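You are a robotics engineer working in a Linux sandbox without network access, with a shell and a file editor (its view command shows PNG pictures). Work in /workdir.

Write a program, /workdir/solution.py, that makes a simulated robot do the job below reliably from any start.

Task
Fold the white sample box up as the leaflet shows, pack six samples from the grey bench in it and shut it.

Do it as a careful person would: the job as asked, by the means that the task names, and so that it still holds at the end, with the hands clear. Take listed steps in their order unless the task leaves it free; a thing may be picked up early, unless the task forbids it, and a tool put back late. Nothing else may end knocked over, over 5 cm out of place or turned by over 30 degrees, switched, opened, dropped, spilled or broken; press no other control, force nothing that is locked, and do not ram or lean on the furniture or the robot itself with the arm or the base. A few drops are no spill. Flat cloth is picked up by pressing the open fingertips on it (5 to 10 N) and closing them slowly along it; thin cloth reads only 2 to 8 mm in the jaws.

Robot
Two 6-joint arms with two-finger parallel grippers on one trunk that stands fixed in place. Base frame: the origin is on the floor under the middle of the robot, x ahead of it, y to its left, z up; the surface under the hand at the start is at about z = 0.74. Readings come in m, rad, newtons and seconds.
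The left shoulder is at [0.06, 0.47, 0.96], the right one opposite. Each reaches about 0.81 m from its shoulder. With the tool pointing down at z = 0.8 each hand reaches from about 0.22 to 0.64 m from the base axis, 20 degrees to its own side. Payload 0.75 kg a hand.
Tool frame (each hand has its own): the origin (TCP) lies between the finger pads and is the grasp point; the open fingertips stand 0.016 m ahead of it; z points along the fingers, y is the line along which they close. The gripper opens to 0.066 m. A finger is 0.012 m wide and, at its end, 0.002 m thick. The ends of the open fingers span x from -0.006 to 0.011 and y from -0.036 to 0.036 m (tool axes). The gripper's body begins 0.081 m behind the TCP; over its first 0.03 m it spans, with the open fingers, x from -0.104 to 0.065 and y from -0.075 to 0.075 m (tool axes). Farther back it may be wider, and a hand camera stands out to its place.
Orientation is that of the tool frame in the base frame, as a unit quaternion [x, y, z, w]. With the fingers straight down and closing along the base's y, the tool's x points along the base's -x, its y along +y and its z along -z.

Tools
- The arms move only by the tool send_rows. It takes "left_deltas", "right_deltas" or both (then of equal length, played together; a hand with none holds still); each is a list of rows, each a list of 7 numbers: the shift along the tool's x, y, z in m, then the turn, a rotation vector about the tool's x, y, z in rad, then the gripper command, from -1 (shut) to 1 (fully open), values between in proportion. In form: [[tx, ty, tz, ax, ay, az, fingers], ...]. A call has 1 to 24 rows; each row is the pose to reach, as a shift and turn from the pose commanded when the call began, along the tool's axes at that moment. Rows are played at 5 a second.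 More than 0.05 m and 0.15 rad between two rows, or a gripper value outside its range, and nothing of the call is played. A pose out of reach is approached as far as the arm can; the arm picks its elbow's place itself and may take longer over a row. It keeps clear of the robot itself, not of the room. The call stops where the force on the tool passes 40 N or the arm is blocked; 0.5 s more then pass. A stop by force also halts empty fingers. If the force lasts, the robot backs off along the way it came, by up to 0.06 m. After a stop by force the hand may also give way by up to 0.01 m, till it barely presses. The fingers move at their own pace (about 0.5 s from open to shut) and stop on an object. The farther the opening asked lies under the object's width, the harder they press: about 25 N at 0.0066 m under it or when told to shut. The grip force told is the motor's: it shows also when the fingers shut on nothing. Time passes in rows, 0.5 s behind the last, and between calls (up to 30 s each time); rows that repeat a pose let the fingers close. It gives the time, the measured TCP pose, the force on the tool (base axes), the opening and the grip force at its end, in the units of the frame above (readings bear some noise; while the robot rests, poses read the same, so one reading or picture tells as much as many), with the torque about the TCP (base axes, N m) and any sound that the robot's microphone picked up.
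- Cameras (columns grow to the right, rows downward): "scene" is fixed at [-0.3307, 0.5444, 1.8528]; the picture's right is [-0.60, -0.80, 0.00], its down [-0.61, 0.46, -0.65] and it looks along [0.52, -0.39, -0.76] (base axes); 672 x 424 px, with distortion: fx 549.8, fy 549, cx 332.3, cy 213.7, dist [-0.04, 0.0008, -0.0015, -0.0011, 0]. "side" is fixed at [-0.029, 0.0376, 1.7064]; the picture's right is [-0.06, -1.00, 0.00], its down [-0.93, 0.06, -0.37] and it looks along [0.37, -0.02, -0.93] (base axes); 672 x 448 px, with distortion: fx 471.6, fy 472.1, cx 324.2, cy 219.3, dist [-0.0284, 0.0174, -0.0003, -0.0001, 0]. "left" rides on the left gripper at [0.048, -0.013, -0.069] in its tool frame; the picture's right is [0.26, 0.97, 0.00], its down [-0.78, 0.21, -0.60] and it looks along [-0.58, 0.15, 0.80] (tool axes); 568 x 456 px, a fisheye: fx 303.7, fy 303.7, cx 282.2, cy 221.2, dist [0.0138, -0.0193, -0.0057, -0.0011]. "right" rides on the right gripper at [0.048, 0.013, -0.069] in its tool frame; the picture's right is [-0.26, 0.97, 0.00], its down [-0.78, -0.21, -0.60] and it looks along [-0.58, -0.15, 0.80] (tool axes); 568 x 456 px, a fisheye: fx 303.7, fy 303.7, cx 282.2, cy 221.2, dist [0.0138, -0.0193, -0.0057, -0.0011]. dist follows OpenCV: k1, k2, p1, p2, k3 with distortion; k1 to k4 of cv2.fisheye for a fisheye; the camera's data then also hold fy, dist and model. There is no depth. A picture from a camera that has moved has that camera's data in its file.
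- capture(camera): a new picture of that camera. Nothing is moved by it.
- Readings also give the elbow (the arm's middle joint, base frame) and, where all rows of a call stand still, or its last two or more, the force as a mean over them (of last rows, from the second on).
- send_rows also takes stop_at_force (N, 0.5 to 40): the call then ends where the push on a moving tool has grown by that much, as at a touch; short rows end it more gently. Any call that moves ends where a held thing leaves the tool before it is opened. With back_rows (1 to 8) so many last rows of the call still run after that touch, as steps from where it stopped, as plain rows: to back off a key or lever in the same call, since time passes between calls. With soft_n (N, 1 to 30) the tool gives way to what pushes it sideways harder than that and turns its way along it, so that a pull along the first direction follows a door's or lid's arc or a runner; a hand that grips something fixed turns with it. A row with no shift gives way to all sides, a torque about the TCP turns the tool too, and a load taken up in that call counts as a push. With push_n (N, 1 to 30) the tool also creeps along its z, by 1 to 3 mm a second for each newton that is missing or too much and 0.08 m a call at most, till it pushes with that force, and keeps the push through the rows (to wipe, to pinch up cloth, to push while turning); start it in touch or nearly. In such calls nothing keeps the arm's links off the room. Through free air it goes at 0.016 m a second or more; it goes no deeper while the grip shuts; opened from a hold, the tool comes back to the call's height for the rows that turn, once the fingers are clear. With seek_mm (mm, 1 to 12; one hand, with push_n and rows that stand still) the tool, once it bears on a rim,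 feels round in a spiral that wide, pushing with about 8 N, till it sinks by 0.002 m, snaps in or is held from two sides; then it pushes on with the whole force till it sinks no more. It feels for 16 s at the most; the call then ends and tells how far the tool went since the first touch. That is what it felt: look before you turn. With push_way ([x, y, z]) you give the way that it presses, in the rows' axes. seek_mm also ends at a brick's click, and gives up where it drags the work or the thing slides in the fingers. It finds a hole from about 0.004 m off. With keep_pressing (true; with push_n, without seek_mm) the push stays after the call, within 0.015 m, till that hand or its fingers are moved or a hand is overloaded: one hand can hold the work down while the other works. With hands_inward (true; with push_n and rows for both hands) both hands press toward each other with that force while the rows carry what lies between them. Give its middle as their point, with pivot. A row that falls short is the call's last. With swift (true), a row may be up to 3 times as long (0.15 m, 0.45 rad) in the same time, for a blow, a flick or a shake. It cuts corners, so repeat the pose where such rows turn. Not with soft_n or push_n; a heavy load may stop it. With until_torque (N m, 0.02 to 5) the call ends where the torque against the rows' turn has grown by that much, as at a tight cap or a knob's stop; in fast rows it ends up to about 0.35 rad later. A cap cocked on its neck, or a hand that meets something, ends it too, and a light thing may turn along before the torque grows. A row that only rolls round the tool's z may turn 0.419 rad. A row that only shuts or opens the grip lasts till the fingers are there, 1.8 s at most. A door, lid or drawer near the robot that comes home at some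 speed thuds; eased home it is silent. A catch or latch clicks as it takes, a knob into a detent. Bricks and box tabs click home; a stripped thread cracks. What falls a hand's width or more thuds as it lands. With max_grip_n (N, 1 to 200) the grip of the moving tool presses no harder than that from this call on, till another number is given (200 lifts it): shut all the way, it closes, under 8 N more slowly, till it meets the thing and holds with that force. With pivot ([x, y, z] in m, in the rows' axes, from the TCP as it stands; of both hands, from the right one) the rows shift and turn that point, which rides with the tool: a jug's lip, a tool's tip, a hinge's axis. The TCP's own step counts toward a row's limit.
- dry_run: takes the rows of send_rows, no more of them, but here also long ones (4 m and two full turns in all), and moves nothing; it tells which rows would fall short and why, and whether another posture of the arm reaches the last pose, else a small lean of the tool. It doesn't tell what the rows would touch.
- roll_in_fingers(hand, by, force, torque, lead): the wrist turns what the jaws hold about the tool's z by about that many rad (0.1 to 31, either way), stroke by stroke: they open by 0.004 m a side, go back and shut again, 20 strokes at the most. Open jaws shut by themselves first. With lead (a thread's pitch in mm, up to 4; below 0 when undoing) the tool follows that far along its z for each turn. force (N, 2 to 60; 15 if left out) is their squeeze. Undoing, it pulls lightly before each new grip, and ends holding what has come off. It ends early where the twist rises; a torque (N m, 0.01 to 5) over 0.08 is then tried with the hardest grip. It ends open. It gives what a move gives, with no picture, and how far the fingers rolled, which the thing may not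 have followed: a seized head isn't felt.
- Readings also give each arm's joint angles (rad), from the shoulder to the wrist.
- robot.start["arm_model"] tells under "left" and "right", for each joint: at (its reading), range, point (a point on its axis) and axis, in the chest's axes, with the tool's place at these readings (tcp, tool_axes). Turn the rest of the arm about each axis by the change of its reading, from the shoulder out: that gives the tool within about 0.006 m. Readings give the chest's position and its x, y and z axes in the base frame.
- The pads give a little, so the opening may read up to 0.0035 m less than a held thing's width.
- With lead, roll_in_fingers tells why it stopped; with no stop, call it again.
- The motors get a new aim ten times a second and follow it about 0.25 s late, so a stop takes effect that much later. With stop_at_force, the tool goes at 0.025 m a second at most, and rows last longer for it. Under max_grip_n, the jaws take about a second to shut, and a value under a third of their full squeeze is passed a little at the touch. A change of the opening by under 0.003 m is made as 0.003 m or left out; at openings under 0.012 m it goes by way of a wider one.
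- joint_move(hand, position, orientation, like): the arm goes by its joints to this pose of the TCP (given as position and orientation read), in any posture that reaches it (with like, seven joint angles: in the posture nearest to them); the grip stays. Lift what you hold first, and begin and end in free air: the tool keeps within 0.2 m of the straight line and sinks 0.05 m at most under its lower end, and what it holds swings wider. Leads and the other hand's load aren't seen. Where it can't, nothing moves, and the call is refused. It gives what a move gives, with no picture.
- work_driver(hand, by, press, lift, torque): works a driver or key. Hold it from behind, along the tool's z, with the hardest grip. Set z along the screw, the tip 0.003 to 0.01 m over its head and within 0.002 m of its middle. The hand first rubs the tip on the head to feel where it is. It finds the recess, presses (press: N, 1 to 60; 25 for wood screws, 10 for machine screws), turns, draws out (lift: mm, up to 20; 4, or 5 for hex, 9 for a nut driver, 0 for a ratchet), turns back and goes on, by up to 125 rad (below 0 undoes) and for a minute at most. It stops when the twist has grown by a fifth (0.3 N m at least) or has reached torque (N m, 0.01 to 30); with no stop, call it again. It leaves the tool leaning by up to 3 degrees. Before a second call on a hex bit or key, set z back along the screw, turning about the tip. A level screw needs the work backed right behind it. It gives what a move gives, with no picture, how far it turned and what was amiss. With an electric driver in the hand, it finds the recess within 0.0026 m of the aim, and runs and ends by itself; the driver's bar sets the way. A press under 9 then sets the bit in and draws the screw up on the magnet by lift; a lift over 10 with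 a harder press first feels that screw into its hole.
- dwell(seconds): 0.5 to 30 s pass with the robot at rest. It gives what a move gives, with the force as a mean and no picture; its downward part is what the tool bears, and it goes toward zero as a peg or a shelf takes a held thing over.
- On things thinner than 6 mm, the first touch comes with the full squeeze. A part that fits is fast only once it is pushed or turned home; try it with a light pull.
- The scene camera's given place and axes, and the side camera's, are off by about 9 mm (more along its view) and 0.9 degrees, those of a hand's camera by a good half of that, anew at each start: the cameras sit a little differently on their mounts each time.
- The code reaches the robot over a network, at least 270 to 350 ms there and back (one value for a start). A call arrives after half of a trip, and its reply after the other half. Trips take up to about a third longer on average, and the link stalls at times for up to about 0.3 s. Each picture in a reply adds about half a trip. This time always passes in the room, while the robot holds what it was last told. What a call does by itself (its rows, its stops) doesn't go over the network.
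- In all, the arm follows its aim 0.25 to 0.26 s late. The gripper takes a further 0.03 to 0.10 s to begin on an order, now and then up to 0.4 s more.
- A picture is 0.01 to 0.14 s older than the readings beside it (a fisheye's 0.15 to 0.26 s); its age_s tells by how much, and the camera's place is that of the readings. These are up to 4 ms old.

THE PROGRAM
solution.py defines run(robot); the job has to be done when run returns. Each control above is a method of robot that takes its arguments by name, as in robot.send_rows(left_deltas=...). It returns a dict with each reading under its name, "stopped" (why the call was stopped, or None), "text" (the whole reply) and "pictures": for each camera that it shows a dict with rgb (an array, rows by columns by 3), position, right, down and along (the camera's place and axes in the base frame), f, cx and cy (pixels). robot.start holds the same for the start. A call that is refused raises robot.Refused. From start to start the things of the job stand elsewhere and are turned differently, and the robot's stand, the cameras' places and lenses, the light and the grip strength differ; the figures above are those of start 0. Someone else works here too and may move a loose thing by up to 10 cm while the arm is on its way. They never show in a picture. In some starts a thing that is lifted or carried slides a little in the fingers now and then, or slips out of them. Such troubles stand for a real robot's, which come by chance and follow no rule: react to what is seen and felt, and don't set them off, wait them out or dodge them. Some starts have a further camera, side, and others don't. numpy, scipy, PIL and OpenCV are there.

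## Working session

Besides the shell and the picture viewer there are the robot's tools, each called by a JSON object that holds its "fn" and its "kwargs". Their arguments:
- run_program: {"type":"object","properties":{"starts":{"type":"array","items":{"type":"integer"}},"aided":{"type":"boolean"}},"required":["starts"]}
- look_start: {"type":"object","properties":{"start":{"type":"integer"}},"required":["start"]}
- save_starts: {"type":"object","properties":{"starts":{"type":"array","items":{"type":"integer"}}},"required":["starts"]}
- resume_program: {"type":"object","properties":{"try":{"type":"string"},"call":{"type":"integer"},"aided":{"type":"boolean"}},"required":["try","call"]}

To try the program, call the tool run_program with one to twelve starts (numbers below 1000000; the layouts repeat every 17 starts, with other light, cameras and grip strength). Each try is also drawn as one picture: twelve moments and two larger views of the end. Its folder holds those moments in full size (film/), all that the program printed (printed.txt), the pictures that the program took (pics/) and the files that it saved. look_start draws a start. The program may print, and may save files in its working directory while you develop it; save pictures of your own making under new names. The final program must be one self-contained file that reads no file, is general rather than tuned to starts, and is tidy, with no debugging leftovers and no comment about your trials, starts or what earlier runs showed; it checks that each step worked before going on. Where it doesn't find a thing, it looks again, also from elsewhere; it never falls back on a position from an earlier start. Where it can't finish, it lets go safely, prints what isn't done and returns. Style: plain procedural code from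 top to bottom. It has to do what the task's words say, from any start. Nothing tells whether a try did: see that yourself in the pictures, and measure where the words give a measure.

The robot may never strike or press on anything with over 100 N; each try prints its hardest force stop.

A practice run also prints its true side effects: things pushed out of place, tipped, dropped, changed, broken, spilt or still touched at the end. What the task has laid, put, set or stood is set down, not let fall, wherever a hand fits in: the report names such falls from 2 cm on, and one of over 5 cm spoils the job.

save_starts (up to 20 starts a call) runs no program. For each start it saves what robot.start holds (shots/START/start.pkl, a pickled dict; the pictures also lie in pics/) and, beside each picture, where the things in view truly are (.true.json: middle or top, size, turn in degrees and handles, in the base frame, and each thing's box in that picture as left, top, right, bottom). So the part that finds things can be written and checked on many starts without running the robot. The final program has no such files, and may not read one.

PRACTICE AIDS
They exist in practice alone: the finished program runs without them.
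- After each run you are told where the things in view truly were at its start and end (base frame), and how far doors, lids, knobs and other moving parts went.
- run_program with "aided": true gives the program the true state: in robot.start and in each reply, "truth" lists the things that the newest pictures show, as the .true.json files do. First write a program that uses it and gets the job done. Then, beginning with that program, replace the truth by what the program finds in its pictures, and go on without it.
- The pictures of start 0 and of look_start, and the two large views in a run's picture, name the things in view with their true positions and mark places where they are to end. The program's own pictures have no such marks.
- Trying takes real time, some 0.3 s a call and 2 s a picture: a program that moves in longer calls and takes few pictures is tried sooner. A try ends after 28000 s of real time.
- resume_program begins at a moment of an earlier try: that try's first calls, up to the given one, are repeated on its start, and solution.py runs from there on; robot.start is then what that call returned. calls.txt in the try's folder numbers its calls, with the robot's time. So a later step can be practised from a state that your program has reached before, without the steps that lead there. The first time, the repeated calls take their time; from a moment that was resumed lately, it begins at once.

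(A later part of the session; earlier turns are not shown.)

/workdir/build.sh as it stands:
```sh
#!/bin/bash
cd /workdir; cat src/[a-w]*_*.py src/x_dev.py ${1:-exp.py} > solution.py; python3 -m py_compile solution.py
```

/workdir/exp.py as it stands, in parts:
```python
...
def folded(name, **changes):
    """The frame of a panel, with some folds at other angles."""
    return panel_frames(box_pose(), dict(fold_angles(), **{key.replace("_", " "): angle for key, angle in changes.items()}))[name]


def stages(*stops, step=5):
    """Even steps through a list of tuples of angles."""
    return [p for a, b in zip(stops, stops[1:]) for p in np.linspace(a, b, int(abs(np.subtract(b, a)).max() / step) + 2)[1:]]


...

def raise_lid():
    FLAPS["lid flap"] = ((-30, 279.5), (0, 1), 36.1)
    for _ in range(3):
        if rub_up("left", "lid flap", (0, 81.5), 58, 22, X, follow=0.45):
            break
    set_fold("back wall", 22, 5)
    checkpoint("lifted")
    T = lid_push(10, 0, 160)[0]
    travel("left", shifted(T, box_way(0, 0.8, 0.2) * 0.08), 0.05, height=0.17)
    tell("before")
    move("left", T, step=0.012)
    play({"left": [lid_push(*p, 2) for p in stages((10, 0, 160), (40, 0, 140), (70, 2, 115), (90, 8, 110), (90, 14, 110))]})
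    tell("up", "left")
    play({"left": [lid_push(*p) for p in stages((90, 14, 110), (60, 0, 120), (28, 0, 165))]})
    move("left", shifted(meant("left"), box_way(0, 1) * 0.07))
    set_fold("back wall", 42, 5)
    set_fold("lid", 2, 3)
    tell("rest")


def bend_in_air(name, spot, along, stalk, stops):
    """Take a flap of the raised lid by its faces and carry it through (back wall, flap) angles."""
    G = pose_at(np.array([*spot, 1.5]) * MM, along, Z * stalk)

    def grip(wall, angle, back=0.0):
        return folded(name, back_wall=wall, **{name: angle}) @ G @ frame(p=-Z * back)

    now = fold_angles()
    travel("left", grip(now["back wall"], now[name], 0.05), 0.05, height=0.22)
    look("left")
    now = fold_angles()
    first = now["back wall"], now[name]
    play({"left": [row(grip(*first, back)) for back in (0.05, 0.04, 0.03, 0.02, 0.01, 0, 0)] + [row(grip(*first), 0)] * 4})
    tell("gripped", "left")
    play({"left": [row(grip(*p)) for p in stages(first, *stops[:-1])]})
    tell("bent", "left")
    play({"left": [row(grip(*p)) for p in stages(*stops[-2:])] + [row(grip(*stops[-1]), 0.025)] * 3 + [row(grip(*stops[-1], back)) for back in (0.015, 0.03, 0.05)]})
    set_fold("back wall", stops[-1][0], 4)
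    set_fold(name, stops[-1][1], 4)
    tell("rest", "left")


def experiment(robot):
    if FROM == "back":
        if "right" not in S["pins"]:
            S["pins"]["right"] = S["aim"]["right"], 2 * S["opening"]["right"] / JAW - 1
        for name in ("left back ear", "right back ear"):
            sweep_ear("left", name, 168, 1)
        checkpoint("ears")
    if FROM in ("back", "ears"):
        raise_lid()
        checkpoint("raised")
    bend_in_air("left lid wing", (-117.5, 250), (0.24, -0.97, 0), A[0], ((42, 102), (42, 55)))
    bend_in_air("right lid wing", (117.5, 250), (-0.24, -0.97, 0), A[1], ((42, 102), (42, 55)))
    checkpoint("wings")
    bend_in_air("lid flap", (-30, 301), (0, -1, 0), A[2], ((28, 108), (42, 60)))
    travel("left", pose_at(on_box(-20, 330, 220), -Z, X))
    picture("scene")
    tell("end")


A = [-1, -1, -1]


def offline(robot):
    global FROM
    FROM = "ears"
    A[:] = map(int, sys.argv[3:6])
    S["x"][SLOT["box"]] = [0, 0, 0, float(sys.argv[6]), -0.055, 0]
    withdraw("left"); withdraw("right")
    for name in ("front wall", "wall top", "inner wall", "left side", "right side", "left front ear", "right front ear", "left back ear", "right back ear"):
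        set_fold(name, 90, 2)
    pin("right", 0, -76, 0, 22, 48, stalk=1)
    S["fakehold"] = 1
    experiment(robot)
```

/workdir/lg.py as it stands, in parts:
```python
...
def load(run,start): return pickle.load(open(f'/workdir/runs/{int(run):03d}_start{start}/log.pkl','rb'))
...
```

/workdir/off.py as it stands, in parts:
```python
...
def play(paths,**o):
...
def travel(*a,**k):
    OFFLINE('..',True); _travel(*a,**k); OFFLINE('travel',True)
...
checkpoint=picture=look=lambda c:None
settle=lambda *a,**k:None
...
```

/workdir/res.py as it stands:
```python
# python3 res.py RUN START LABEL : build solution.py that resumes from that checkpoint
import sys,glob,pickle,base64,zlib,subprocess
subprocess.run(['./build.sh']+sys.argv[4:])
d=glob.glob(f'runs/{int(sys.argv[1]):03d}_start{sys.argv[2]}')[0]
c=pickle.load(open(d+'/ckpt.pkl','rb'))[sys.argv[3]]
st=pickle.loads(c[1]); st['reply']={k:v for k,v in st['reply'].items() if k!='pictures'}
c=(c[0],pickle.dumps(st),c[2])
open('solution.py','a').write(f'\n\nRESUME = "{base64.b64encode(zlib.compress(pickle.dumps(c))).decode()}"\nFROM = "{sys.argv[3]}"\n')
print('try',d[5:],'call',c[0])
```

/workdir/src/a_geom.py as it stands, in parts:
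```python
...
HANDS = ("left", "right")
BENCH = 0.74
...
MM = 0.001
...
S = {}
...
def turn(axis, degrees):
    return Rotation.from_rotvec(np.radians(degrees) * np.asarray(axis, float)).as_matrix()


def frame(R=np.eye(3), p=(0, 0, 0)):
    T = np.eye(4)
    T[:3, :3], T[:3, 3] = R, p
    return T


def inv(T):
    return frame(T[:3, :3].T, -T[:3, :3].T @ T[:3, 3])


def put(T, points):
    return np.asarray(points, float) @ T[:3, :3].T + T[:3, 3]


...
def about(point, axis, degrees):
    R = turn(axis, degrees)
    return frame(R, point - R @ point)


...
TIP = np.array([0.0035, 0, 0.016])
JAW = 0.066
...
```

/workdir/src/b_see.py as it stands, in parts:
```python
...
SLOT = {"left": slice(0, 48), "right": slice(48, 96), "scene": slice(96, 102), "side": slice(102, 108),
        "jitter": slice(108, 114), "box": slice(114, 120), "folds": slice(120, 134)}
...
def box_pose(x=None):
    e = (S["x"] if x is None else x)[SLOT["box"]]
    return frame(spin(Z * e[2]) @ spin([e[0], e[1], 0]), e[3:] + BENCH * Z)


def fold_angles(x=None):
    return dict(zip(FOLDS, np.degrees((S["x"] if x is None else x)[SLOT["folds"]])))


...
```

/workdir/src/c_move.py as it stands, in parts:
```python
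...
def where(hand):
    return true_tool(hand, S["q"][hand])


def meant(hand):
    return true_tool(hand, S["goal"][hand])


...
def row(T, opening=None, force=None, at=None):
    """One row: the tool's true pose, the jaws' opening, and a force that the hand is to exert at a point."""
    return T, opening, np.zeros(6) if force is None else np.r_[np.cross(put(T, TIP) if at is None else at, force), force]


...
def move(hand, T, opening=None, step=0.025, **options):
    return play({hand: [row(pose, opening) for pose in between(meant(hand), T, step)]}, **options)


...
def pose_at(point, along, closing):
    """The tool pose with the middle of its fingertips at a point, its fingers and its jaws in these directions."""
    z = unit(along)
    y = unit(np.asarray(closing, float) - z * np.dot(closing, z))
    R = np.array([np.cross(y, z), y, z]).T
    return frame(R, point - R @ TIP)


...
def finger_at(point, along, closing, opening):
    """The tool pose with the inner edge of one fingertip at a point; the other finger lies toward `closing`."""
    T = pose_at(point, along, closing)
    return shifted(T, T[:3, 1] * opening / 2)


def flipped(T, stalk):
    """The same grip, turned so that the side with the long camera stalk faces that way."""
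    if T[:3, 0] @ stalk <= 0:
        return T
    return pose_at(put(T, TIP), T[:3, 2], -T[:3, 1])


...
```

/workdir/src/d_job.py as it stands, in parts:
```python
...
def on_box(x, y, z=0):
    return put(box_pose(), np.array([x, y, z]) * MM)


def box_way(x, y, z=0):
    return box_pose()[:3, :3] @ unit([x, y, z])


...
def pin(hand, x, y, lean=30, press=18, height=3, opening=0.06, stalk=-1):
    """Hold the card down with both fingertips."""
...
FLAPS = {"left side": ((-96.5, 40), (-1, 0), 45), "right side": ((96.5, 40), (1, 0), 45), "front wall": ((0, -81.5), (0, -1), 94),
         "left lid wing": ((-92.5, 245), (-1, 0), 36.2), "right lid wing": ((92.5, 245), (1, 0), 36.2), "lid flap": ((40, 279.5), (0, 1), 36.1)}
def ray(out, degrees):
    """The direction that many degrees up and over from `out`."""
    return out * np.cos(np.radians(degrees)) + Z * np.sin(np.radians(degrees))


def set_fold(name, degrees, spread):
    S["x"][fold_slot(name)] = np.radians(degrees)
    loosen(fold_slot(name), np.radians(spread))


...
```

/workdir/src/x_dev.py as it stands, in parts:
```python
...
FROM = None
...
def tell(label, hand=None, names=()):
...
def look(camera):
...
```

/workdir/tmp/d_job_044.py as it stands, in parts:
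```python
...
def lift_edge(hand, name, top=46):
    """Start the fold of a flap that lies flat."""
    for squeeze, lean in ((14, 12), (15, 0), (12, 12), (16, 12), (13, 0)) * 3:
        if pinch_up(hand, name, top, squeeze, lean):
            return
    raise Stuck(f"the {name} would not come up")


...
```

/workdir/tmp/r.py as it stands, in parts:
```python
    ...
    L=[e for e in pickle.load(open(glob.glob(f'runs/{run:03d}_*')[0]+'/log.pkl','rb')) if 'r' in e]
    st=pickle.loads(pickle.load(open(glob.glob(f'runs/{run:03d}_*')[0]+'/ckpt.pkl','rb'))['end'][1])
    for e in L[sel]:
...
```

```bash
cd /workdir
cat mont.py ov.py lg.py; ls runs | tail -20; cat runs/042_start7/printed.txt | tail -30
```

```text
import sys,cv2,numpy as np,glob,os
def montage(files,cols=3,scale=1.0,out='tmp/a.png',gamma=1.0,labels=None):
    ims=[]
    for i,f in enumerate(files):
        im=cv2.imread(f) if isinstance(f,str) else f
        if gamma!=1: im=(255*(im/255.)**gamma).astype(np.uint8)
        im=cv2.resize(im,None,fx=scale,fy=scale,interpolation=cv2.INTER_AREA if scale<1 else cv2.INTER_CUBIC)
        lab=labels[i] if labels else (os.path.basename(f)[:-4] if isinstance(f,str) else '')
        cv2.putText(im,lab,(3,14),0,0.5,(0,255,255),1)
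        ims.append(im)
    H=max(i.shape[0] for i in ims);W=max(i.shape[1] for i in ims)
    ims=[cv2.copyMakeBorder(i,0,H-i.shape[0],0,W-i.shape[1],cv2.BORDER_CONSTANT) for i in ims]
    while len(ims)%cols: ims.append(ims[0]*0)
    cv2.imwrite(out,np.vstack([np.hstack(ims[r:r+cols]) for r in range(0,len(ims),cols)]))
if __name__=='__main__':
    run=glob.glob(f'runs/{int(sys.argv[1]):03d}_*')[0]
    cols=int(sys.argv[2]);scale=float(sys.argv[3]);gamma=float(sys.argv[4])
    files=[]
    for p in sys.argv[5:]:
        files+=sorted(glob.glob(f'{run}/pics/{p}*.png')) or sorted(glob.glob(f'{run}/{p}*.png'))
    montage(files,cols,scale,gamma=gamma)
# python3 ov.py RUN START idx... : model overlay (estimate after the look) on logged pictures
from lg import *
def draw(p,x,gamma=0.7,scale=1):
    im=(255*(p['rgb'][...,::-1]/255.)**gamma).astype(np.uint8).copy()
    eye=eye_of(p,x)[0]; fr=panel_frames(box_pose(x),fold_angles(x))
    T=np.array([fr[n] for n in NAMES])[RIM_PANEL]
    pts=np.einsum('nij,nj->ni',T[:,:3,:3],RIM_PLACE)+T[:,:3,3]
    d=pts-eye[:3,3]; vis=first_hit(fr,eye[:3,3],unit(d))[0]>np.linalg.norm(d,axis=1)-0.004
    for q,c,v in zip(project(p,eye,pts),RIM_CREASE,vis):
        if v and np.isfinite(q).all(): cv2.circle(im,tuple(np.round(q).astype(int).tolist()),1,(255,0,0) if c else (0,0,255),-1)
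    return im
if __name__=='__main__':
    L=pics(load(sys.argv[1],sys.argv[2])); print(len(L),[e['pic']['camera'][0] for e in L])
    ims=[];lab=[]
    for i in map(int,sys.argv[3:]):
        p=use(L[i]); r=fit(p,box_edges,card_step,(12,8,5,3,3),best_guess(p))
        print(i,r['good'].sum(),len(r['good']),r['x'][SLOT['box']][3:5]*1000,things(L[i],'white sample box')[0]['centre'] if things(L[i],'white sample box') else '')
        ims.append(draw(p,r['x'])); lab.append(str(i))
    montage(ims,2,1.0,labels=lab)
import glob,pickle,json,sys,time
exec(''.join(open(f).read() for f in sorted(glob.glob('/workdir/src/[a-w]*_*.py'))))
from mont import montage
np.set_printoptions(precision=2,suppress=True,linewidth=180)
def load(run,start): return pickle.load(open(f'/workdir/runs/{int(run):03d}_start{start}/log.pkl','rb'))
def pics(log,cam=None): return [e for e in log if 'pic' in e and cam in (None,e['pic']['camera'])]
def use(e):
    S.update(x=e['x'].copy(),P=e['P'].copy(),mount=e['mount'])
    p=dict(e['pic']); p['grey']=cv2.GaussianBlur(p['rgb'].min(2).astype(np.float32),(0,0),0.7); return p
def things(e,name): return [t for t in e['truth'] or [] if t['name']==name]
035_start7
036_start7
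037_start7
038_start7
039_start7
040_start7
041_start7
042_start7
043_start7
044_start7
045_start7
046_start7
047_start7
048_start7
049_start7
050_start7
051_start7
052_start7
053_start7
054_start7
742s hover: box 410,-102,3 ls=91 fw?=89 lfe?=90 lbe=74 wt?=85 iw?=94 rs?=89 rbe=77 rfe?=90 |l 43,285,17 lag 2.8,-1.9,9.6 w64.4 g0 F-7,5,1
744s down: box 410,-102,3 ls=91 fw?=89 lfe?=90 lbe=74 wt?=85 iw?=94 rs?=89 rbe=77 rfe?=90 |l 42,284,9 lag 1.8,-3.0,6.5 w64.4 g0 F-1,1,3
746s edge: box 410,-102,3 ls=91 fw?=89 lfe?=90 lbe=74 wt?=85 iw?=94 rs?=89 rbe=77 rfe?=90 |l 36,259,14 lag -4.4,-24.5,11.0 w64.4 g0 F-1,2,-4
747s pressed: box 410,-102,3 ls=91 fw?=89 lfe?=90 lbe=74 wt?=85 iw?=94 rs?=89 rbe=77 rfe?=90 |l 32,262,6 lag -8.3,-22.2,3.5 w64.2 g0 F1,-1,14
750s rub 10: box 410,-102,3 ls=91 fw?=89 lfe?=90 lbe=74 wt?=85 iw?=94 rs?=89 rbe=77 rfe?=90 |l 38,256,24 lag -1.7,-27.6,17.6 w64.4 g0 F-8,8,2
752s rub 45: box 410,-102,3 ls=91 fw?=89 lfe?=90 lbe=74 wt?=85 iw?=94 rs?=89 rbe=77 rfe?=90 |l 33,248,26 lag -7.0,-27.5,9.7 w64.4 g0 F-7,10,2
754s rest: box 410,-102,3 ls=91 fw?=89 lfe?=90 lbe=74 wt?=85 iw?=94 rs?=89 rbe=77 rfe?=90 |l 44,287,37 lag 3.6,-5.5,8.4 w64.4 g0 F8,-8,-4
762s hover: box 410,-102,3 ls=91 fw?=89 lfe?=90 lbe=74 wt?=85 iw?=94 rs?=89 rbe=77 rfe?=90 |l 43,283,15 lag 3.4,-3.5,7.1 w64.4 g0 F-5,2,2
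763s down: box 410,-102,3 ls=91 fw?=89 lfe?=90 lbe=74 wt?=85 iw?=94 rs?=89 rbe=77 rfe?=90 |l 44,283,9 lag 4.4,-3.9,6.0 w64.4 g0 F0,-0,2
765s edge: box 410,-102,3 ls=91 fw?=89 lfe?=90 lbe=74 wt?=85 iw?=94 rs?=89 rbe=77 rfe?=90 |l 34,254,14 lag -6.3,-29.8,11.3 w64.4 g0 F-1,2,-3
767s pressed: box 410,-102,3 ls=91 fw?=89 lfe?=90 lbe=74 wt?=85 iw?=94 rs?=89 rbe=77 rfe?=90 |l 32,256,7 lag -8.2,-27.9,4.0 w64.2 g0 F5,-3,15
769s rub 10: box 410,-102,3 ls=91 fw?=89 lfe?=90 lbe=74 wt?=85 iw?=94 rs?=89 rbe=77 rfe?=90 |l 36,250,24 lag -4.1,-33.8,17.7 w64.4 g0 F-7,7,2
771s rub 45: box 410,-102,3 ls=91 fw?=89 lfe?=90 lbe=74 wt?=85 iw?=94 rs?=89 rbe=77 rfe?=90 |l 29,243,25 lag -11.1,-32.4,8.9 w64.4 g0 F-8,9,2
773s rest: box 410,-102,3 ls=91 fw?=89 lfe?=90 lbe=74 wt?=85 iw?=94 rs?=89 rbe=77 rfe?=90 |l 43,288,38 lag 3.3,-4.4,9.0 w64.4 g0 F8,-8,-5
779s hover: box 410,-102,3 ls=91 fw?=89 lfe?=90 lbe=74 wt?=85 iw?=94 rs?=89 rbe=77 rfe?=90 |l 40,286,8 lag -0.1,-0.3,-0.3 w64.4 g0 F1,0,3
781s down: box 410,-102,3 ls=91 fw?=89 lfe?=90 lbe=74 wt?=85 iw?=94 rs?=89 rbe=77 rfe?=90 |l 41,283,7 lag 1.4,-3.5,4.6 w64.4 g0 F2,-1,2
783s edge: box 410,-102,3 ls=91 fw?=89 lfe?=90 lbe=74 wt?=85 iw?=94 rs?=89 rbe=77 rfe?=90 |l 32,249,15 lag -7.8,-35.2,12.6 w64.4 g0 F1,0,-5
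785s pressed: box 410,-102,3 ls=91 fw?=89 lfe?=90 lbe=74 wt?=85 iw?=94 rs?=89 rbe=77 rfe?=90 |l 29,251,7 lag -11.3,-32.9,4.3 w64.2 g0 F4,-1,15
787s rub 10: box 410,-102,3 ls=91 fw?=89 lfe?=90 lbe=74 wt?=85 iw?=94 rs?=89 rbe=77 rfe?=90 |l 33,245,25 lag -6.6,-38.6,19.0 w64.4 g0 F-7,7,2
789s rub 45: box 410,-102,3 ls=91 fw?=89 lfe?=90 lbe=74 wt?=85 iw?=94 rs?=89 rbe=77 rfe?=90 |l 27,240,23 lag -13.0,-35.8,7.2 w64.4 g0 F-8,10,3
791s rest: box 410,-102,3 ls=91 fw?=89 lfe?=90 lbe=74 wt?=85 iw?=94 rs?=89 rbe=77 rfe?=90 |l 44,289,38 lag 4.0,-3.6,8.9 w64.4 g0 F8,-7,-4
ckpt lid flap 384
799s upright: box 410,-102,3 ls=91 fw?=89 lfe?=90 lbe=74 wt?=85 iw?=94 rs?=89 rbe=77 rfe?=90 |l 38,252,49 lag -2.1,-19.7,13.8 w25.3 g0 F-8,8,2
804s over 145 6: box 410,-102,3 ls=91 fw?=89 lfe?=90 lbe=74 wt?=85 iw?=94 rs?=89 rbe=77 rfe?=90 |l 38,236,24 lag -2.0,-10.9,7.0 w25.3 g0 F-7,8,2
805s over 152 8: box 410,-102,3 ls=91 fw?=89 lfe?=90 lbe=74 wt?=85 iw?=94 rs?=89 rbe=77 rfe?=90 |l 38,234,20 lag -2.4,-11.4,5.4 w25.3 g0 F-6,6,2
806s over 158 10: box 410,-102,3 ls=91 fw?=89 lfe?=90 lbe=74 wt?=85 iw?=94 rs?=89 rbe=77 rfe?=90 |l 37,234,15 lag -2.8,-10.2,2.8 w25.3 g0 F-6,7,2
807s over 163 13: box 410,-102,3 ls=91 fw?=89 lfe?=90 lbe=74 wt?=85 iw?=94 rs?=89 rbe=77 rfe?=90 |l 36,234,9 lag -4.1,-9.0,-1.0 w25.3 g0 F-8,8,2
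808s over 170 16: box 410,-102,3 ls=91 fw?=89 lfe?=90 lbe=74 wt?=85 iw?=94 rs?=89 rbe=77 rfe?=90 |l 35,236,3 lag -5.1,-6.2,-4.4 w25.3 g0 F-2,-1,3
813s rest: box 410,-102,3 ls=91 fw?=89 lfe?=90 lbe=74 wt?=85 iw?=94 rs?=89 rbe=77 rfe?=90 |l 43,269,84 lag 3.0,-3.1,9.3 w25.3 g0 F0,1,-4
ckpt end 397
```

```bash
cd /workdir && cat > tmp/ck.py <<'E'
import sys; sys.path.insert(0,'/workdir')
from lg import *
import glob
d=glob.glob(f'runs/{int(sys.argv[1]):03d}_start{sys.argv[2]}')[0]
C=pickle.load(open(d+'/ckpt.pkl','rb')); print({k:v[0] for k,v in C.items()})
c=C[sys.argv[3]]; S.update(pickle.loads(c[1]))
for h in HANDS: print(h,put(inv(box_pose())@where(h),TIP)*1000,(inv(box_pose())@where(h))[:3,:3].T.round(2).tolist(),S['opening'][h],S.get('pins',{}).keys())
print(S['x'][SLOT['box']],{k:round(v) for k,v in fold_angles().items()})
E
python3 tmp/ck.py 42 7 back; head -30 runs/042_start7/printed.txt | cut -c1-220; cat runs/054_start7/printed.txt | cut -c1-200 | head -20
```

```text
{'back': 229, 'slid': 232, 'left lid wing': 274, 'right lid wing': 329, 'lid flap': 384, 'end': 397}
left [-71.73 381.32 244.25] [[-1.0, 0.04, -0.02], [0.04, 1.0, -0.02], [0.02, -0.02, -1.0]] 0.05 dict_keys([])
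right [  4.17 -73.64  78.03] [[0.0, 1.0, 0.02], [1.0, -0.0, 0.02], [0.02, 0.02, -1.0]] 0.06 dict_keys([])
[-0.   -0.    0.04  0.42 -0.05  0.  ] {'left side': 90, 'right side': 89, 'left front ear': 90, 'right front ear': 90, 'left back ear': 74, 'right back ear': 77, 'front wall': 89, 'wall top': 85, 'inner wall': 94, 'back wall': 0, 'lid': 0, 'left lid wing': 0, 'right lid wing': 0, 'lid flap': 0}
   ## heard: click, click
494s top: box 418,-46,3 ls=90 fw=89 lfe=90 lbe?=-38 wt=82 iw=97 rs=90 rbe?=-39 rfe=90 |r 1,-77,49 lag 0.5,-1.0,0.6 w59.8 g0 F6,4,15
509s left back ear 60: box 416,-47,3 ls?=90 fw=89 lfe=90 lbe=66 wt=84 iw=95 rs?=90 rbe?=-39 rfe?=90 |l -35,100,26 lag 2.0,-6.7,11.4 w50.6 g0 F-8,7,2
512s left back ear 150: box 416,-47,3 ls=90 fw=89 lfe=90 lbe=142 wt=84 iw=95 rs=90 rbe?=-39 rfe?=90 |l -35,42,27 lag 0.9,-5.4,12.3 w50.4 g0 F-6,10,2
515s rest: box 416,-47,3 ls=90 fw=89 lfe=90 lbe=74 wt=84 iw=95 rs?=90 rbe?=-39 rfe?=90 |l -27,91,65 lag 3.2,-4.7,10.1 w50.4 g0 F1,-1,-5
   look left err 1,-0,-0.5 lbe82/74
522s right back ear 60: box 416,-48,3 ls?=90 fw=89 lfe?=90 lbe=74 wt=85 iw=94 rs?=90 rbe=59 rfe=90 |l 41,103,26 lag 3.8,-4.0,11.4 w50.6 g1 F11,-7,-4
526s right back ear 150: box 416,-48,3 ls?=90 fw=89 lfe?=90 lbe=74 wt=85 iw=94 rs=89 rbe=149 rfe=90 |l 46,46,30 lag 10.3,-1.2,14.9 w50.4 g0 F-10,11,2
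528s rest: box 416,-48,3 ls=90 fw=89 lfe?=90 lbe=74 wt=85 iw=94 rs?=89 rbe=77 rfe=90 |l 32,91,66 lag 1.5,-4.6,11.5 w50.4 g0 F1,-2,-5
534s back ears: box 416,-48,3 ls=90 fw=89 lfe?=90 lbe=74 wt=85 iw=94 rs=89 rbe=77 rfe=90
ckpt back 229
542s slid: box 411,-101,3 ls=90 fw=89 lfe?=90 lbe=74 wt=85 iw=94 rs=89 rbe=77 rfe?=90
ckpt slid 232
550s pin: box 411,-101,3 ls?=90 fw?=89 lfe?=90 lbe=74 wt?=85 iw?=94 rs=89 rbe=78 rfe?=90 |r 24,151,6 lag -1.4,-0.5,-0.0 w39.6 g0 F-0,3,20
560s hover: box 411,-101,3 ls?=90 fw?=89 lfe?=90 lbe=74 wt?=85 iw?=94 rs=89 rbe=78 rfe?=90 |l -98,244,13 lag 2.2,-1.4,4.9 w64.4 g0 F-0,-1,1
561s down: box 411,-101,3 ls?=90 fw?=89 lfe?=90 lbe=74 wt?=85 iw?=94 rs=89 rbe=78 rfe?=90 |l -97,244,6 lag 2.5,-1.4,3.5 w64.4 g0 F-1,1,3
563s edge: box 411,-101,3 ls?=90 fw?=89 lfe?=90 lbe=74 wt?=85 iw?=94 rs=89 rbe=78 rfe?=90 |l -78,246,10 lag 19.1,0.5,7.0 w64.4 g0 F-2,1,-3
565s pressed: box 411,-101,3 ls?=90 fw?=89 lfe?=90 lbe=74 wt?=85 iw?=94 rs=89 rbe=78 rfe?=90 |l -78,248,6 lag 18.7,3.3,3.3 w64.2 g0 F-1,1,13
567s rub 10: box 411,-101,3 ls?=90 fw?=89 lfe?=90 lbe=74 wt?=85 iw?=94 rs=89 rbe=78 rfe?=90 |l -73,243,19 lag 23.5,-2.5,13.0 w64.4 g0 F-5,6,2
569s rub 45: box 411,-101,3 ls?=90 fw?=89 lfe?=90 lbe=74 wt?=85 iw?=94 rs=89 rbe=78 rfe?=90 |l -63,247,24 lag 25.9,1.9,8.3 w64.4 g0 F-7,6,2
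571s rest: box 411,-101,3 ls?=90 fw?=89 lfe?=90 lbe=74 wt?=85 iw?=94 rs=89 rbe=78 rfe?=90 |l -101,242,36 lag 4.6,-3.4,7.5 w64.4 g0 F6,-6,-3
579s hover: box 411,-101,3 ls?=90 fw?=89 lfe?=90 lbe=74 wt?=85 iw?=94 rs=89 rbe=77 rfe?=90 |l -97,240,14 lag 3.2,-4.6,6.5 w64.4 g0 F4,-6,-5
580s down: box 411,-101,3 ls?=90 fw?=89 lfe?=90 lbe=74 wt?=85 iw?=94 rs=89 rbe=77 rfe?=90 |l -97,242,8 lag 3.2,-3.2,5.4 w64.4 g0 F0,-0,3
583s edge: box 411,-101,3 ls?=90 fw?=89 lfe?=90 lbe=74 wt?=85 iw?=94 rs=89 rbe=77 rfe?=90 |l -73,247,11 lag 23.7,1.7,8.1 w64.4 g0 F-1,0,-4
584s pressed: box 411,-101,3 ls?=90 fw?=89 lfe?=90 lbe=74 wt?=85 iw?=94 rs=89 rbe=77 rfe?=90 |l -74,250,6 lag 22.9,4.5,3.4 w64.2 g0 F2,-4,12
586s rub 10: box 411,-101,3 ls?=90 fw?=89 lfe?=90 lbe=74 wt?=85 iw?=94 rs=89 rbe=77 rfe?=90 |l -68,244,20 lag 28.1,-0.9,13.9 w64.4 g0 F-5,7,2
589s rub 45: box 411,-101,3 ls?=90 fw?=89 lfe?=90 lbe=74 wt?=85 iw?=94 rs=89 rbe=77 rfe?=90 |l -61,249,23 lag 28.1,4.4,6.5 w64.4 g0 F-8,5,3
590s rest: box 411,-101,3 ls?=90 fw?=89 lfe?=90 lbe=74 wt?=85 iw?=94 rs=89 rbe=77 rfe?=90 |l -102,240,36 lag 3.8,-4.5,7.3 w64.4 g0 F7,-6,-4
597s hover: box 411,-101,3 ls?=90 fw?=89 lfe?=90 lbe=74 wt?=85 iw?=94 rs=89 rbe=77 rfe?=90 |l -100,245,7 lag -0.3,0.0,-0.7 w64.4 g0 F-4,7,3
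598s down: box 411,-101,3 ls?=90 fw?=89 lfe?=90 lbe=74 wt?=85 iw?=94 rs=89 rbe=77 rfe?=90 |l -97,243,7 lag 2.6,-2.4,4.2 w64.4 g0 F0,1,3
543s left back ear 60: box 416,-48,3 ls?=90 fw=89 lfe=90 lbe=74 wt=85 iw=94 rs?=89 rbe?=77 rfe=90 |l -33,108,14 lag 0.3,1.7,-0.6 w50.4 g0 F-5,7,3
546s left back ear 168: box 419,-85,10 lbe=92 |l -52,37,13 lag -5.4,-1.2,-1.7 w50.4 g0 F-5,9,2
549s rest: box 419,-85,10 lbe=74 |l -30,94,54 lag -0.1,-2.0,-0.8 w50.4 g0 F1,-2,-5
   look left err 0,-0,-0.3 lbe94/74
553s right back ear 60: box 419,-85,10  |l 32,105,16 lag -0.4,0.6,-1.1 w50.4 g0 F-7,9,3
557s right back ear 168: box 427,-115,4 rbe=99 |l 51,42,18 lag 4.7,3.5,1.2 w50.4 g0 F-10,14,4
559s rest: box 427,-115,4 rbe=77 |l 30,95,57 lag -0.7,-1.1,0.4 w50.4 g0 F4,-5,-5
ckpt ears 241
   look left err 0,0,-0.4 lbe95/74 rbe93/77
572s pressed: box 430,-135,5  |l -34,285,1 lag -4.2,-6.6,-1.9 w19.1 g4 F1,2,21
574s third: box 430,-138,5  |l -35,268,77 lag -5.0,-11.0,0.5 w0.0 g26 F0,2,-5
574s rub 58: box 430,-138,5  |l -35,268,77 lag -5.0,-11.0,0.5 w0.0 g26 F0,2,-5
576s rest: box 430,-138,5  |l -31,279,95 lag -1.0,-0.3,-1.6 w65.8 g0 F-0,1,-5
586s pressed: box 433,-155,6  |l -33,286,3 lag -2.6,-5.7,0.4 w14.7 g1 F0,3,24
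589s third: box 434,-160,6  |l -37,270,75 lag -6.7,-9.3,-1.5 w0.0 g22 F-1,1,-5
589s rub 58: box 434,-160,6  |l -37,270,75 lag -6.7,-9.3,-1.5 w0.0 g22 F-1,1,-5
590s rest: box 434,-160,6  |l -31,279,97 lag -1.1,-0.2,-0.2 w65.8 g0 F-1,1,-5
602s pressed: box 436,-174,7  |l -33,288,4 lag -3.2,-4.3,0.5 w14.7 g2 F1,3,25
605s third: box 437,-177,7  |l -35,269,79 lag -5.0,-10.3,1.9 w0.0 g26 F-5,7,-0
605s rub 58: box 437,-177,7  |l -35,269,79 lag -5.0,-10.3,1.9 w0.0 g26 F-5,7,-0
```

```bash
cd /workdir && python3 - <<'E'
s=open('exp.py').read()
s=s.replace('''        if "right" not in S["pins"]:
            S["pins"]["right"] = S["aim"]["right"], 2 * S["opening"]["right"] / JAW - 1
''','''        pin("right", 0, -76, 0, 22, 48, stalk=1)
        tell("pin", "right")
''')
open('exp.py','w').write(s)
E
python3 res.py 42 7 back
```

```text
try 042_start7 call 229
```

{"fn": "resume_program", "kwargs": {"try": "042_start7", "call": 229, "aided": true}}

```text
start 7: the program ran to its end; ended at 670 s after 53 calls; force stops 0; side effects: sample box roll is still touched; picture: runs/055_start7/film.png
truly, at the start (base frame, m): white sample box middle [0.389, 0.145, 0.741], turned 8.0 degrees; sample middle [0.488, -0.149, 0.749], turned -88.0 degrees; white sample box inside top [0.389, 0.146, 0.743], turned 8.0 degrees; sample middle [0.519, -0.224, 0.749], turned -82.0 degrees; sample middle [0.422, -0.239, 0.749], turned -78.0 degrees; sample middle [0.321, -0.248, 0.749], turned -67.0 degrees; sample middle [0.405, -0.112, 0.749], turned -96.0 degrees; sample middle [0.318, -0.102, 0.749], turned -119.0 degrees; white sample box front wall middle [0.403, 0.041, 0.741], turned to -0.0 degrees (shut 90.0, open 0.0); white sample box left front ear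 middle [0.285, 0.023, 0.741], turned to -0.0 degrees (shut 90.0, open 0.0); white sample box wall top middle [0.406, 0.016, 0.741], turned to -0.0 degrees (shut 90.0, open 0.0); white sample box inner wall middle [0.41, -0.01, 0.741], turned to 0.0 degrees (shut 90.0, open 0.0); white sample box left side middle [0.271, 0.129, 0.741], turned to 0.0 degrees (shut 90.0, open 0.0); white sample box right front ear middle [0.521, 0.054, 0.741], turned to -0.0 degrees (shut 90.0, open 0.0); white sample box back wall middle [0.375, 0.248, 0.741], turned to -0.0 degrees (shut 90.0, open 0.0); white sample box right side middle [0.507, 0.16, 0.741], turned to 0.0 degrees (shut 90.0, open 0.0)
truly, at the end (base frame, m): white sample box middle [0.414, -0.049, 0.742], turned 3.0 degrees; sample middle [0.591, -0.37, 0.749], turned -179.0 degrees; white sample box inside top [0.414, -0.047, 0.743], turned 3.0 degrees; sample middle [0.511, -0.37, 0.749], turned 179.0 degrees; sample middle [0.43, -0.371, 0.749], turned -177.0 degrees; sample middle [0.349, -0.372, 0.749], turned -178.0 degrees; sample middle [0.59, -0.294, 0.749], turned 179.0 degrees; sample middle [0.509, -0.294, 0.749], turned -179.0 degrees; white sample box wall top middle [0.418, -0.127, 0.786], turned to 91.0 degrees (shut 90.0, open 0.0); white sample box front wall middle [0.418, -0.131, 0.764], turned to 89.4 degrees (shut 90.0, open 0.0); white sample box inner wall middle [0.418, -0.124, 0.764], turned to 88.1 degrees (shut 90.0, open 0.0); white sample box left front ear middle [0.351, -0.131, 0.764], turned to 89.6 degrees (shut 90.0, open 0.0); white sample box left side middle [0.318, -0.054, 0.764], turned to 90.2 degrees (shut 90.0, open 0.0); white sample box right side middle [0.511, -0.044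, 0.764], turned to 89.3 degrees (shut 90.0, open 0.0); white sample box left back ear middle [0.339, 0.026, 0.764], turned to 88.3 degrees (shut 90.0, open 0.0); white sample box right back ear middle [0.482, 0.034, 0.764], turned to 87.7 degrees (shut 90.0, open 0.0)
truly, parts that move: white sample box front wall turns from 90 (shut) to 0 (open) degrees: -0 at the start, -0 to 89.4 on the way, 89.4 at the end; white sample box left front ear turns from 90 (shut) to 0 (open) degrees: -0 at the start, -0 to 89.6 on the way, 89.6 at the end; white sample box wall top turns from 90 (shut) to 0 (open) degrees: -0 at the start, -0 to 91 on the way, 91 at the end; white sample box inner wall turns from 90 (shut) to 0 (open) degrees: 0 at the start, 0 to 93.8 on the way, 88.1 at the end; white sample box left side turns from 90 (shut) to 0 (open) degrees: 0 at the start, 0 to 90.3 on the way, 90.2 at the end; white sample box right front ear turns from 90 (shut) to 0 (open) degrees: -0 at the start, -0 to 89.6 on the way, 89.6 at the end; white sample box back wall turns from 90 (shut) to 0 (open) degrees: -0 at the start, -0.7 to -0 on the way, -0.7 at the end; white sample box right side turns from 90 (shut) to 0 (open) degrees: 0 at the start, 0 to 89.3 on the way, 89.3 at the end
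541s pin: box 416,-48,3 ls=90 fw=89 lfe=90 lbe=74 wt=90 iw=90 rs=89 rbe?=77 rfe=90 |r -0,-77,48 lag -0.0,-1.1,-0.3 w59.8 g0 F4,4,23
550s left back ear 60: box 416,-48,3  |l -32,108,14 lag 0.8,2.2,-1.2 w50.4 g0 F-7,8,3
553s left back ear 168: box 416,-48,3 lbe=168 |l -48,39,14 lag -0.6,1.3,-0.5 w50.4 g0 F-5,9,3
555s rest: box 416,-48,3 lbe=88 |l -29,93,54 lag 1.4,-2.4,-0.5 w50.4 g0 F2,-3,-4
560s right back ear 60: box 415,-48,3  |l 32,106,15 lag 0.5,2.2,-0.5 w50.4 g0 F-9,7,3
563s right back ear 168: box 415,-48,3 rbe=168 |l 51,40,16 lag 3.4,1.8,0.7 w50.4 g0 F-12,11,4
566s rest: box 415,-48,3 rbe=88 |l 30,93,56 lag -0.6,-2.3,0.4 w50.4 g0 F3,-3,-4
ckpt ears 246
   look left err 0,0,-0.4 rbe93/88
580s pressed: box 415,-48,3  |l -31,293,2 lag -1.2,1.7,-0.9 w42.3 g3 F1,6,24
583s third: box 415,-48,3 bw=9 l=12 |l -31,280,75 lag -0.9,1.3,-2.3 w42.6 g3 F-3,8,-4
586s rub 58: box 415,-48,3 bw=-1 wt=91 l=8 |l -36,177,186 lag -6.3,-6.8,-5.8 w26.0 g0 F-7,11,-2
590s rest: box 415,-49,3  |l -31,276,106 lag -1.3,0.5,-0.9 w65.8 g0 F-1,0,-5
ckpt lifted 259
597s before: box 415,-49,3 
604s up: box 415,-49,3  |l -22,57,155 lag -2.2,-1.3,1.3 w49.9 g0 F-8,8,0
610s rest: box 415,-49,3 
ckpt raised 265
   look left err 0,1,-0.2 bw49/-1 l4/8
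620s gripped: box 415,-49,3  |l -117,185,133 lag 0.7,-0.6,-0.8 w0.0 g16 F-2,5,3
625s bent: box 415,-49,3  |l -89,183,136 lag -2.1,-0.3,-1.1 w0.0 g17 F-6,5,0
630s rest: box 415,-49,3  |l -115,211,177 lag -1.2,-1.2,0.6 w25.1 g0 F4,-5,-1
   look left err 0,1,-1.0 bw38/-1 l4/8 llw55/0
638s gripped: box 415,-49,3  |l 117,210,110 lag -0.1,1.6,-1.7 w0.0 g25 F-1,2,2
644s bent: box 415,-49,3  |l 88,183,136 lag 0.4,0.7,-1.5 w0.0 g24 F11,-6,-3
648s rest: box 414,-49,3  |l 112,211,176 lag -1.7,-1.0,-1.5 w25.1 g0 F-1,-1,-5
ckpt wings 275
   look left err -0,-0,-0.0 bw46/-1 l4/8 llw55/0 rlw55/0
656s gripped: box 414,-49,3  |l -31,224,167 lag -1.1,1.6,-2.4 w0.0 g23 F-5,3,0
661s bent: box 414,-49,3  |l -31,235,118 lag -0.7,1.0,-0.4 w0.0 g24 F-8,13,2
665s rest: box 414,-49,3 iw=88 |l -30,202,211 lag 0.5,1.4,-0.2 w25.1 g0 F-8,10,-3
669s end: box 414,-49,3 
ckpt end 282
```

```bash
cd /workdir
python3 - <<'E'
s=open('exp.py').read()
a=s.index('def raise_lid'); b=s.index('def bend_in_air')
s=s[:a]+'''def lift_edge(hand, name, hinge, top, stalk, follow=0.6):
    point, way, depth = FLAPS[name]
    width = 0.048

    def rub(angle, opening=0.0, lift=0.0, down=0.0):
        out, pivot, slope = box_way(*way), on_box(*hinge, 1.5), fold_angles()[name]
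        tip = on_box(*point, 1.5) + (ray(out, slope) * depth + ray(out, slope - 90) * 1.5) * MM
        tip[2] = max(tip[2] - 0.008, BENCH + 0.1 * MM) + lift * MM
        force = (ray(out, angle + 90) * min(angle / 12, 1) * 0.25 / ((tip - pivot) @ out) - ray(out, angle) * 5) * (opening == 0)
        tip, R = put(about(pivot, np.cross(out, Z), angle), tip), turn(np.cross(out, Z), follow * angle)
        T = flipped(finger_at(tip, R @ ray(out, 263), R @ -out, width), stalk)
        return row(T, opening, force - Z * down, tip)

    wide = width + 0.008
    travel(hand, *rub(0, wide, 30)[:2], height=0.06)
    look(hand)
    hover = rub(0, wide, 5)[0]
    move(hand, hover, step=0.01)
    settle(hand, hover)
    flat = fold_angles()[name] < 5
    play({hand: [rub(0, wide, 2), rub(0, wide)] + [rub(0, wide, down=2 * flat)] * 2})
    play({hand: [rub(0, down=2 * flat)] * 4}, max_grip_n=4)
    if flat:
        play({hand: [rub(0, down=down) for down in (10, 20, 20)]})
    tell("pressed", hand)
    play({hand: [rub(0, down=down * flat) for down in (10, 4, 0)] + [rub(angle) for angle in np.linspace(0, top, 7)[1:]]})
    tell("lifted", hand)
    return S["reply"][hand + "_width"] > 0.004


def raise_lid():
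    FLAPS["lid flap"] = ((-30, 279.5), (0, 1), 36.1)
    lift_edge("left", "lid flap", (0, 81.5), 19, X, 0.2)
    out, width = box_way(0, 1), S["reply"]["left_width"]
    T = where("left")
    tip = max((put(T, TIP + Y * k * width / 2) for k in (-1, 1)), key=lambda p: p @ out)
    edge = tip - T[:3, 2] * 0.002

    def take(slope, depth, width):
        return row(flipped(finger_at(edge + ray(out, slope) * depth * MM, ray(out, slope), ray(out, slope - 90), width), X), 0)

    play({"left": [take(*p) for p in np.linspace((263, 3, width), (235, 9, width), 6)]})
    tell("half", "left")
    play({"left": [take(*p) for p in np.linspace((230, 10, width), (203, 15, 0.003), 7)]})
    tell("taken", "left")
    play({"left": [row(meant("left"), 0)] * 2}, max_grip_n=200)
    tell("gripped", "left")
    G = flipped(pose_at(np.array([-30, 301, 1.5]) * MM, -Y, Z), X)

    def grip(wall, lid, flap, back=0.0):
        return folded("lid flap", back_wall=wall, lid=lid, lid_flap=flap) @ G @ frame(p=-Z * back)

    play({"left": [row(grip(*p)) for p in stages((8, 15, 0), (45, 15, 0))]})
    tell("45", "left")
    play({"left": [row(grip(*p)) for p in stages((45, 15, 0), (90, 15, 0))]})
    tell("up", "left")
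    checkpoint("up")
    play({"left": [row(grip(*p)) for p in stages((90, 15, 0), (35, 12, 0), (22, 12, 108))]})
    tell("bent", "left")
    last = (38, 8, 60)
    play({"left": [row(grip(*p)) for p in stages((22, 12, 108), last)] + [row(grip(*last), 0.025)] * 3 + [row(grip(*last, back)) for back in (0.015, 0.03, 0.05)]})
    set_fold("back wall", 42, 5)
    set_fold("lid", 2, 3)
    set_fold("lid flap", 56, 3)
    tell("rest", "left")


'''+s[b:]
s=s.replace('''    checkpoint("wings")
    bend_in_air("lid flap", (-30, 301), (0, -1, 0), A[2], ((28, 108), (42, 60)))
''','''    checkpoint("wings")
''')
open('exp.py','w').write(s)
E
python3 off.py exp.py v -1 -1 -1 0.41
```

```text
   4 travel       slack 0.44l5 pitch 1.34l miss -0l bench 315l room 235l hands 139 box 320l fing 266l
   7 travel       slack 0.63r5 pitch 1.34r miss -0r bench 315r room 235r hands 405 box 324r fing 269r
  10 travel       slack 0.60r2 pitch 1.06r miss -0r bench 143r room 148r hands 357 box 102r fing 48r
  13 ..           slack 0.53r2 pitch 1.02r miss -0r bench 123r room 155r hands 364 box 83r fing 28r
  18 travel       slack 0.79l2 pitch 0.69l miss -0l bench 105l room 131l hands 243 box 104l fing 54l
  31 pressed      slack 0.69l2 pitch 0.61l miss -0l bench 75l room 138l hands 243 box 74l fing 25l
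  36 lifted       slack 0.70l2 pitch 0.61l miss -0l bench 75l room 139l hands 226 box 74l fing 27l
  41 half         slack 0.87l2 pitch 0.70l miss -0l bench 116l room 138l hands 233 box 133l fing 97l
  45 taken        slack 0.64l2 pitch 0.76l miss -0l bench 41l room 138l hands 295 box 95l fing 71l
  48 gripped      slack 0.64l2 pitch 1.16l miss -0l bench 41l room 138l hands 310 box 95l fing 71l
  53 45           slack 0.74l2 pitch 0.83l miss -0l bench 68l room 139l hands 220 box 105l fing 91l
  59 up           slack 0.01l3 pitch 0.96l miss -59l bench 244l room 169l hands 21 box 235l fing 198l
  76 bent         slack 0.01l3 pitch 0.82l miss -33l bench 115l room 139l hands 34 box 81l fing 125l
  84 rest         slack 0.24l5 pitch 1.50l miss -0l bench 127l room 139l hands 100 box 91l fing 132l
  93 travel       slack 0.48l5 pitch 0.41l miss -0l bench 156l room 66l hands 156 box 108l fing 54l
  99 gripped      slack 0.55l3 pitch 0.40l miss -0l bench 122l room 56l hands 223 box 61l fing 12l
 109 bent         slack 0.64l3 pitch 0.29l miss -0l bench 127l room 51l hands 208 box 39l fing 1l
 118 rest         slack 0.82l3 pitch 0.40l miss -0l bench 161l room 76l hands 208 box 41l fing 1l
 126 travel       slack 0.38l2 pitch 0.57l miss -0l bench 155l room 19l hands 218 box 88l fing 46l
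 132 gripped      slack 0.35l2 pitch 1.35l miss -0l bench 121l room 12l hands 223 box 39l fing 12l
 143 bent         slack 0.35l2 pitch 0.90l miss -0l bench 126l room 16l hands 203 box 34l fing 2l
 151 rest         slack 0.47l2 pitch 0.94l miss -0l bench 159l room 82l hands 203 box 34l fing 2l
 156 travel       slack 0.53l2 pitch 1.32l miss -0l bench 200l room 98l hands 243 box 81l fing 33l
```

```bash
cd /workdir && python3 - <<'E'
s=open('exp.py').read()
s=s.replace('''    G = flipped(pose_at(np.array([-30, 301, 1.5]) * MM, -Y, Z), X)
''','''    G = flipped(pose_at(np.array([-30, 299, 1.5]) * MM, turn(Z, PSI) @ -Y, Z), X)
''')
s=s.replace('''    play({"left": [row(meant("left"), 0)] * 2}, max_grip_n=200)
    tell("gripped", "left")
''','')
s=s.replace('''    play({"left": [row(grip(*p)) for p in stages((8, 15, 0), (45, 15, 0))]})
''','''    move("left", grip(12, 15, 0))
    play({"left": [row(meant("left"), 0)] * 2}, max_grip_n=200)
    tell("gripped", "left")
    play({"left": [row(grip(*p)) for p in stages((12, 15, 0), (45, 15, 0))]})
''')
s=s.replace('A = [-1, -1, -1]','A = [-1, -1, -1]\nPSI = 35\nLEAN = 25')
s=s.replace('pin("right", 0, -76, 0, 22, 48, stalk=1)','pin("right", 0, -76, LEAN, 22, 48, stalk=1)')
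s=s.replace('''    global FROM
''','''    global FROM, PSI, LEAN
    PSI, LEAN = map(float, sys.argv[7:9])
''')
open('exp.py','w').write(s)
E
for a in "20 25" "35 25" "50 25" "50 0" "60 10"; do echo $a; python3 off.py exp.py v -1 -1 -1 0.41 $a | sed -n '9,14p'; done
```

```text
20 25
  45 taken        slack 0.64l2 pitch 0.76l miss -0l bench 41l room 138l hands 335 box 95l fing 71l
  51 gripped      slack 0.65l3 pitch 0.98l miss -0l bench 46l room 113l hands 337 box 90l fing 74l
  56 45           slack 0.66l3 pitch 0.34l miss -0l bench 83l room 113l hands 254 box 104l fing 104l
  62 up           slack 0.01l3 pitch 0.54l miss -19l bench 227l room 144l hands 88 box 209l fing 188l
  79 bent         slack 0.32l3 pitch 0.32l miss -0l bench 106l room 113l hands 114 box 78l fing 123l
  87 rest         slack 0.48l2 pitch 1.21l miss -0l bench 118l room 113l hands 137 box 86l fing 129l
35 25
  45 taken        slack 0.64l2 pitch 0.76l miss -0l bench 41l room 138l hands 335 box 95l fing 71l
  52 gripped      slack 0.43l4 pitch 1.04l miss -0l bench 44l room 101l hands 335 box 79l fing 73l
  57 45           slack 0.19l4 pitch 0.10l miss -0l bench 75l room 101l hands 253 box 93l fing 99l
  63 up           slack 0.33l2 pitch 0.38l miss -0l bench 206l room 122l hands 92 box 188l fing 181l
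  80 bent         slack 0.30l5 pitch 0.09l miss -0l bench 97l room 101l hands 117 box 77l fing 115l
  88 rest         slack 0.34l5 pitch 1.07l miss -0l bench 108l room 101l hands 158 box 85l fing 123l
50 25
  45 taken        slack 0.64l2 pitch 0.76l miss -0l bench 41l room 138l hands 335 box 95l fing 71l
  53 gripped      slack -0.08l4 pitch 1.06l miss -0l bench 42l room 95l hands 333 box 68l fing 72l
  58 45           slack -0.06l6 pitch 0.49l miss -0l bench 65l room 95l hands 251 box 81l fing 92l
  64 up           slack 0.45l2 pitch 0.56l miss -0l bench 183l room 97l hands 101 box 165l fing 173l
  81 bent         slack -0.04l6 pitch 0.49l miss -0l bench 85l room 95l hands 122 box 78l fing 106l
  89 rest         slack 0.61l2 pitch 1.03l miss -0l bench 94l room 84l hands 166 box 85l fing 113l
50 0
  45 taken        slack 0.64l2 pitch 0.76l miss -0l bench 41l room 138l hands 295 box 95l fing 71l
  53 gripped      slack -0.08l4 pitch 1.06l miss -0l bench 42l room 95l hands 293 box 68l fing 72l
  58 45           slack -0.06l6 pitch 0.49l miss -0l bench 65l room 95l hands 214 box 81l fing 92l
  64 up           slack 0.45l2 pitch 0.56l miss -0l bench 183l room 97l hands 52 box 165l fing 173l
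  81 bent         slack -0.04l6 pitch 0.49l miss -0l bench 85l room 95l hands 59 box 78l fing 106l
  89 rest         slack 0.61l2 pitch 1.03l miss -0l bench 94l room 84l hands 135 box 85l fing 113l
60 10
  45 taken        slack 0.64l2 pitch 0.76l miss -0l bench 41l room 138l hands 310 box 95l fing 71l
  54 gripped      slack -0.06l4 pitch 1.07l miss -0l bench 36l room 95l hands 304 box 61l fing 69l
  59 45           slack -0.04l6 pitch 0.76l miss -0l bench 57l room 96l hands 226 box 74l fing 86l
  65 up           slack 0.30l6 pitch 0.78l miss -0l bench 168l room 96l hands 74 box 149l fing 168l
  82 bent         slack -0.07l6 pitch 0.76l miss -0l bench 75l room 96l hands 87 box 74l fing 99l
  90 rest         slack 0.62l2 pitch 1.07l miss -0l bench 84l room 70l hands 156 box 83l fing 106l
```

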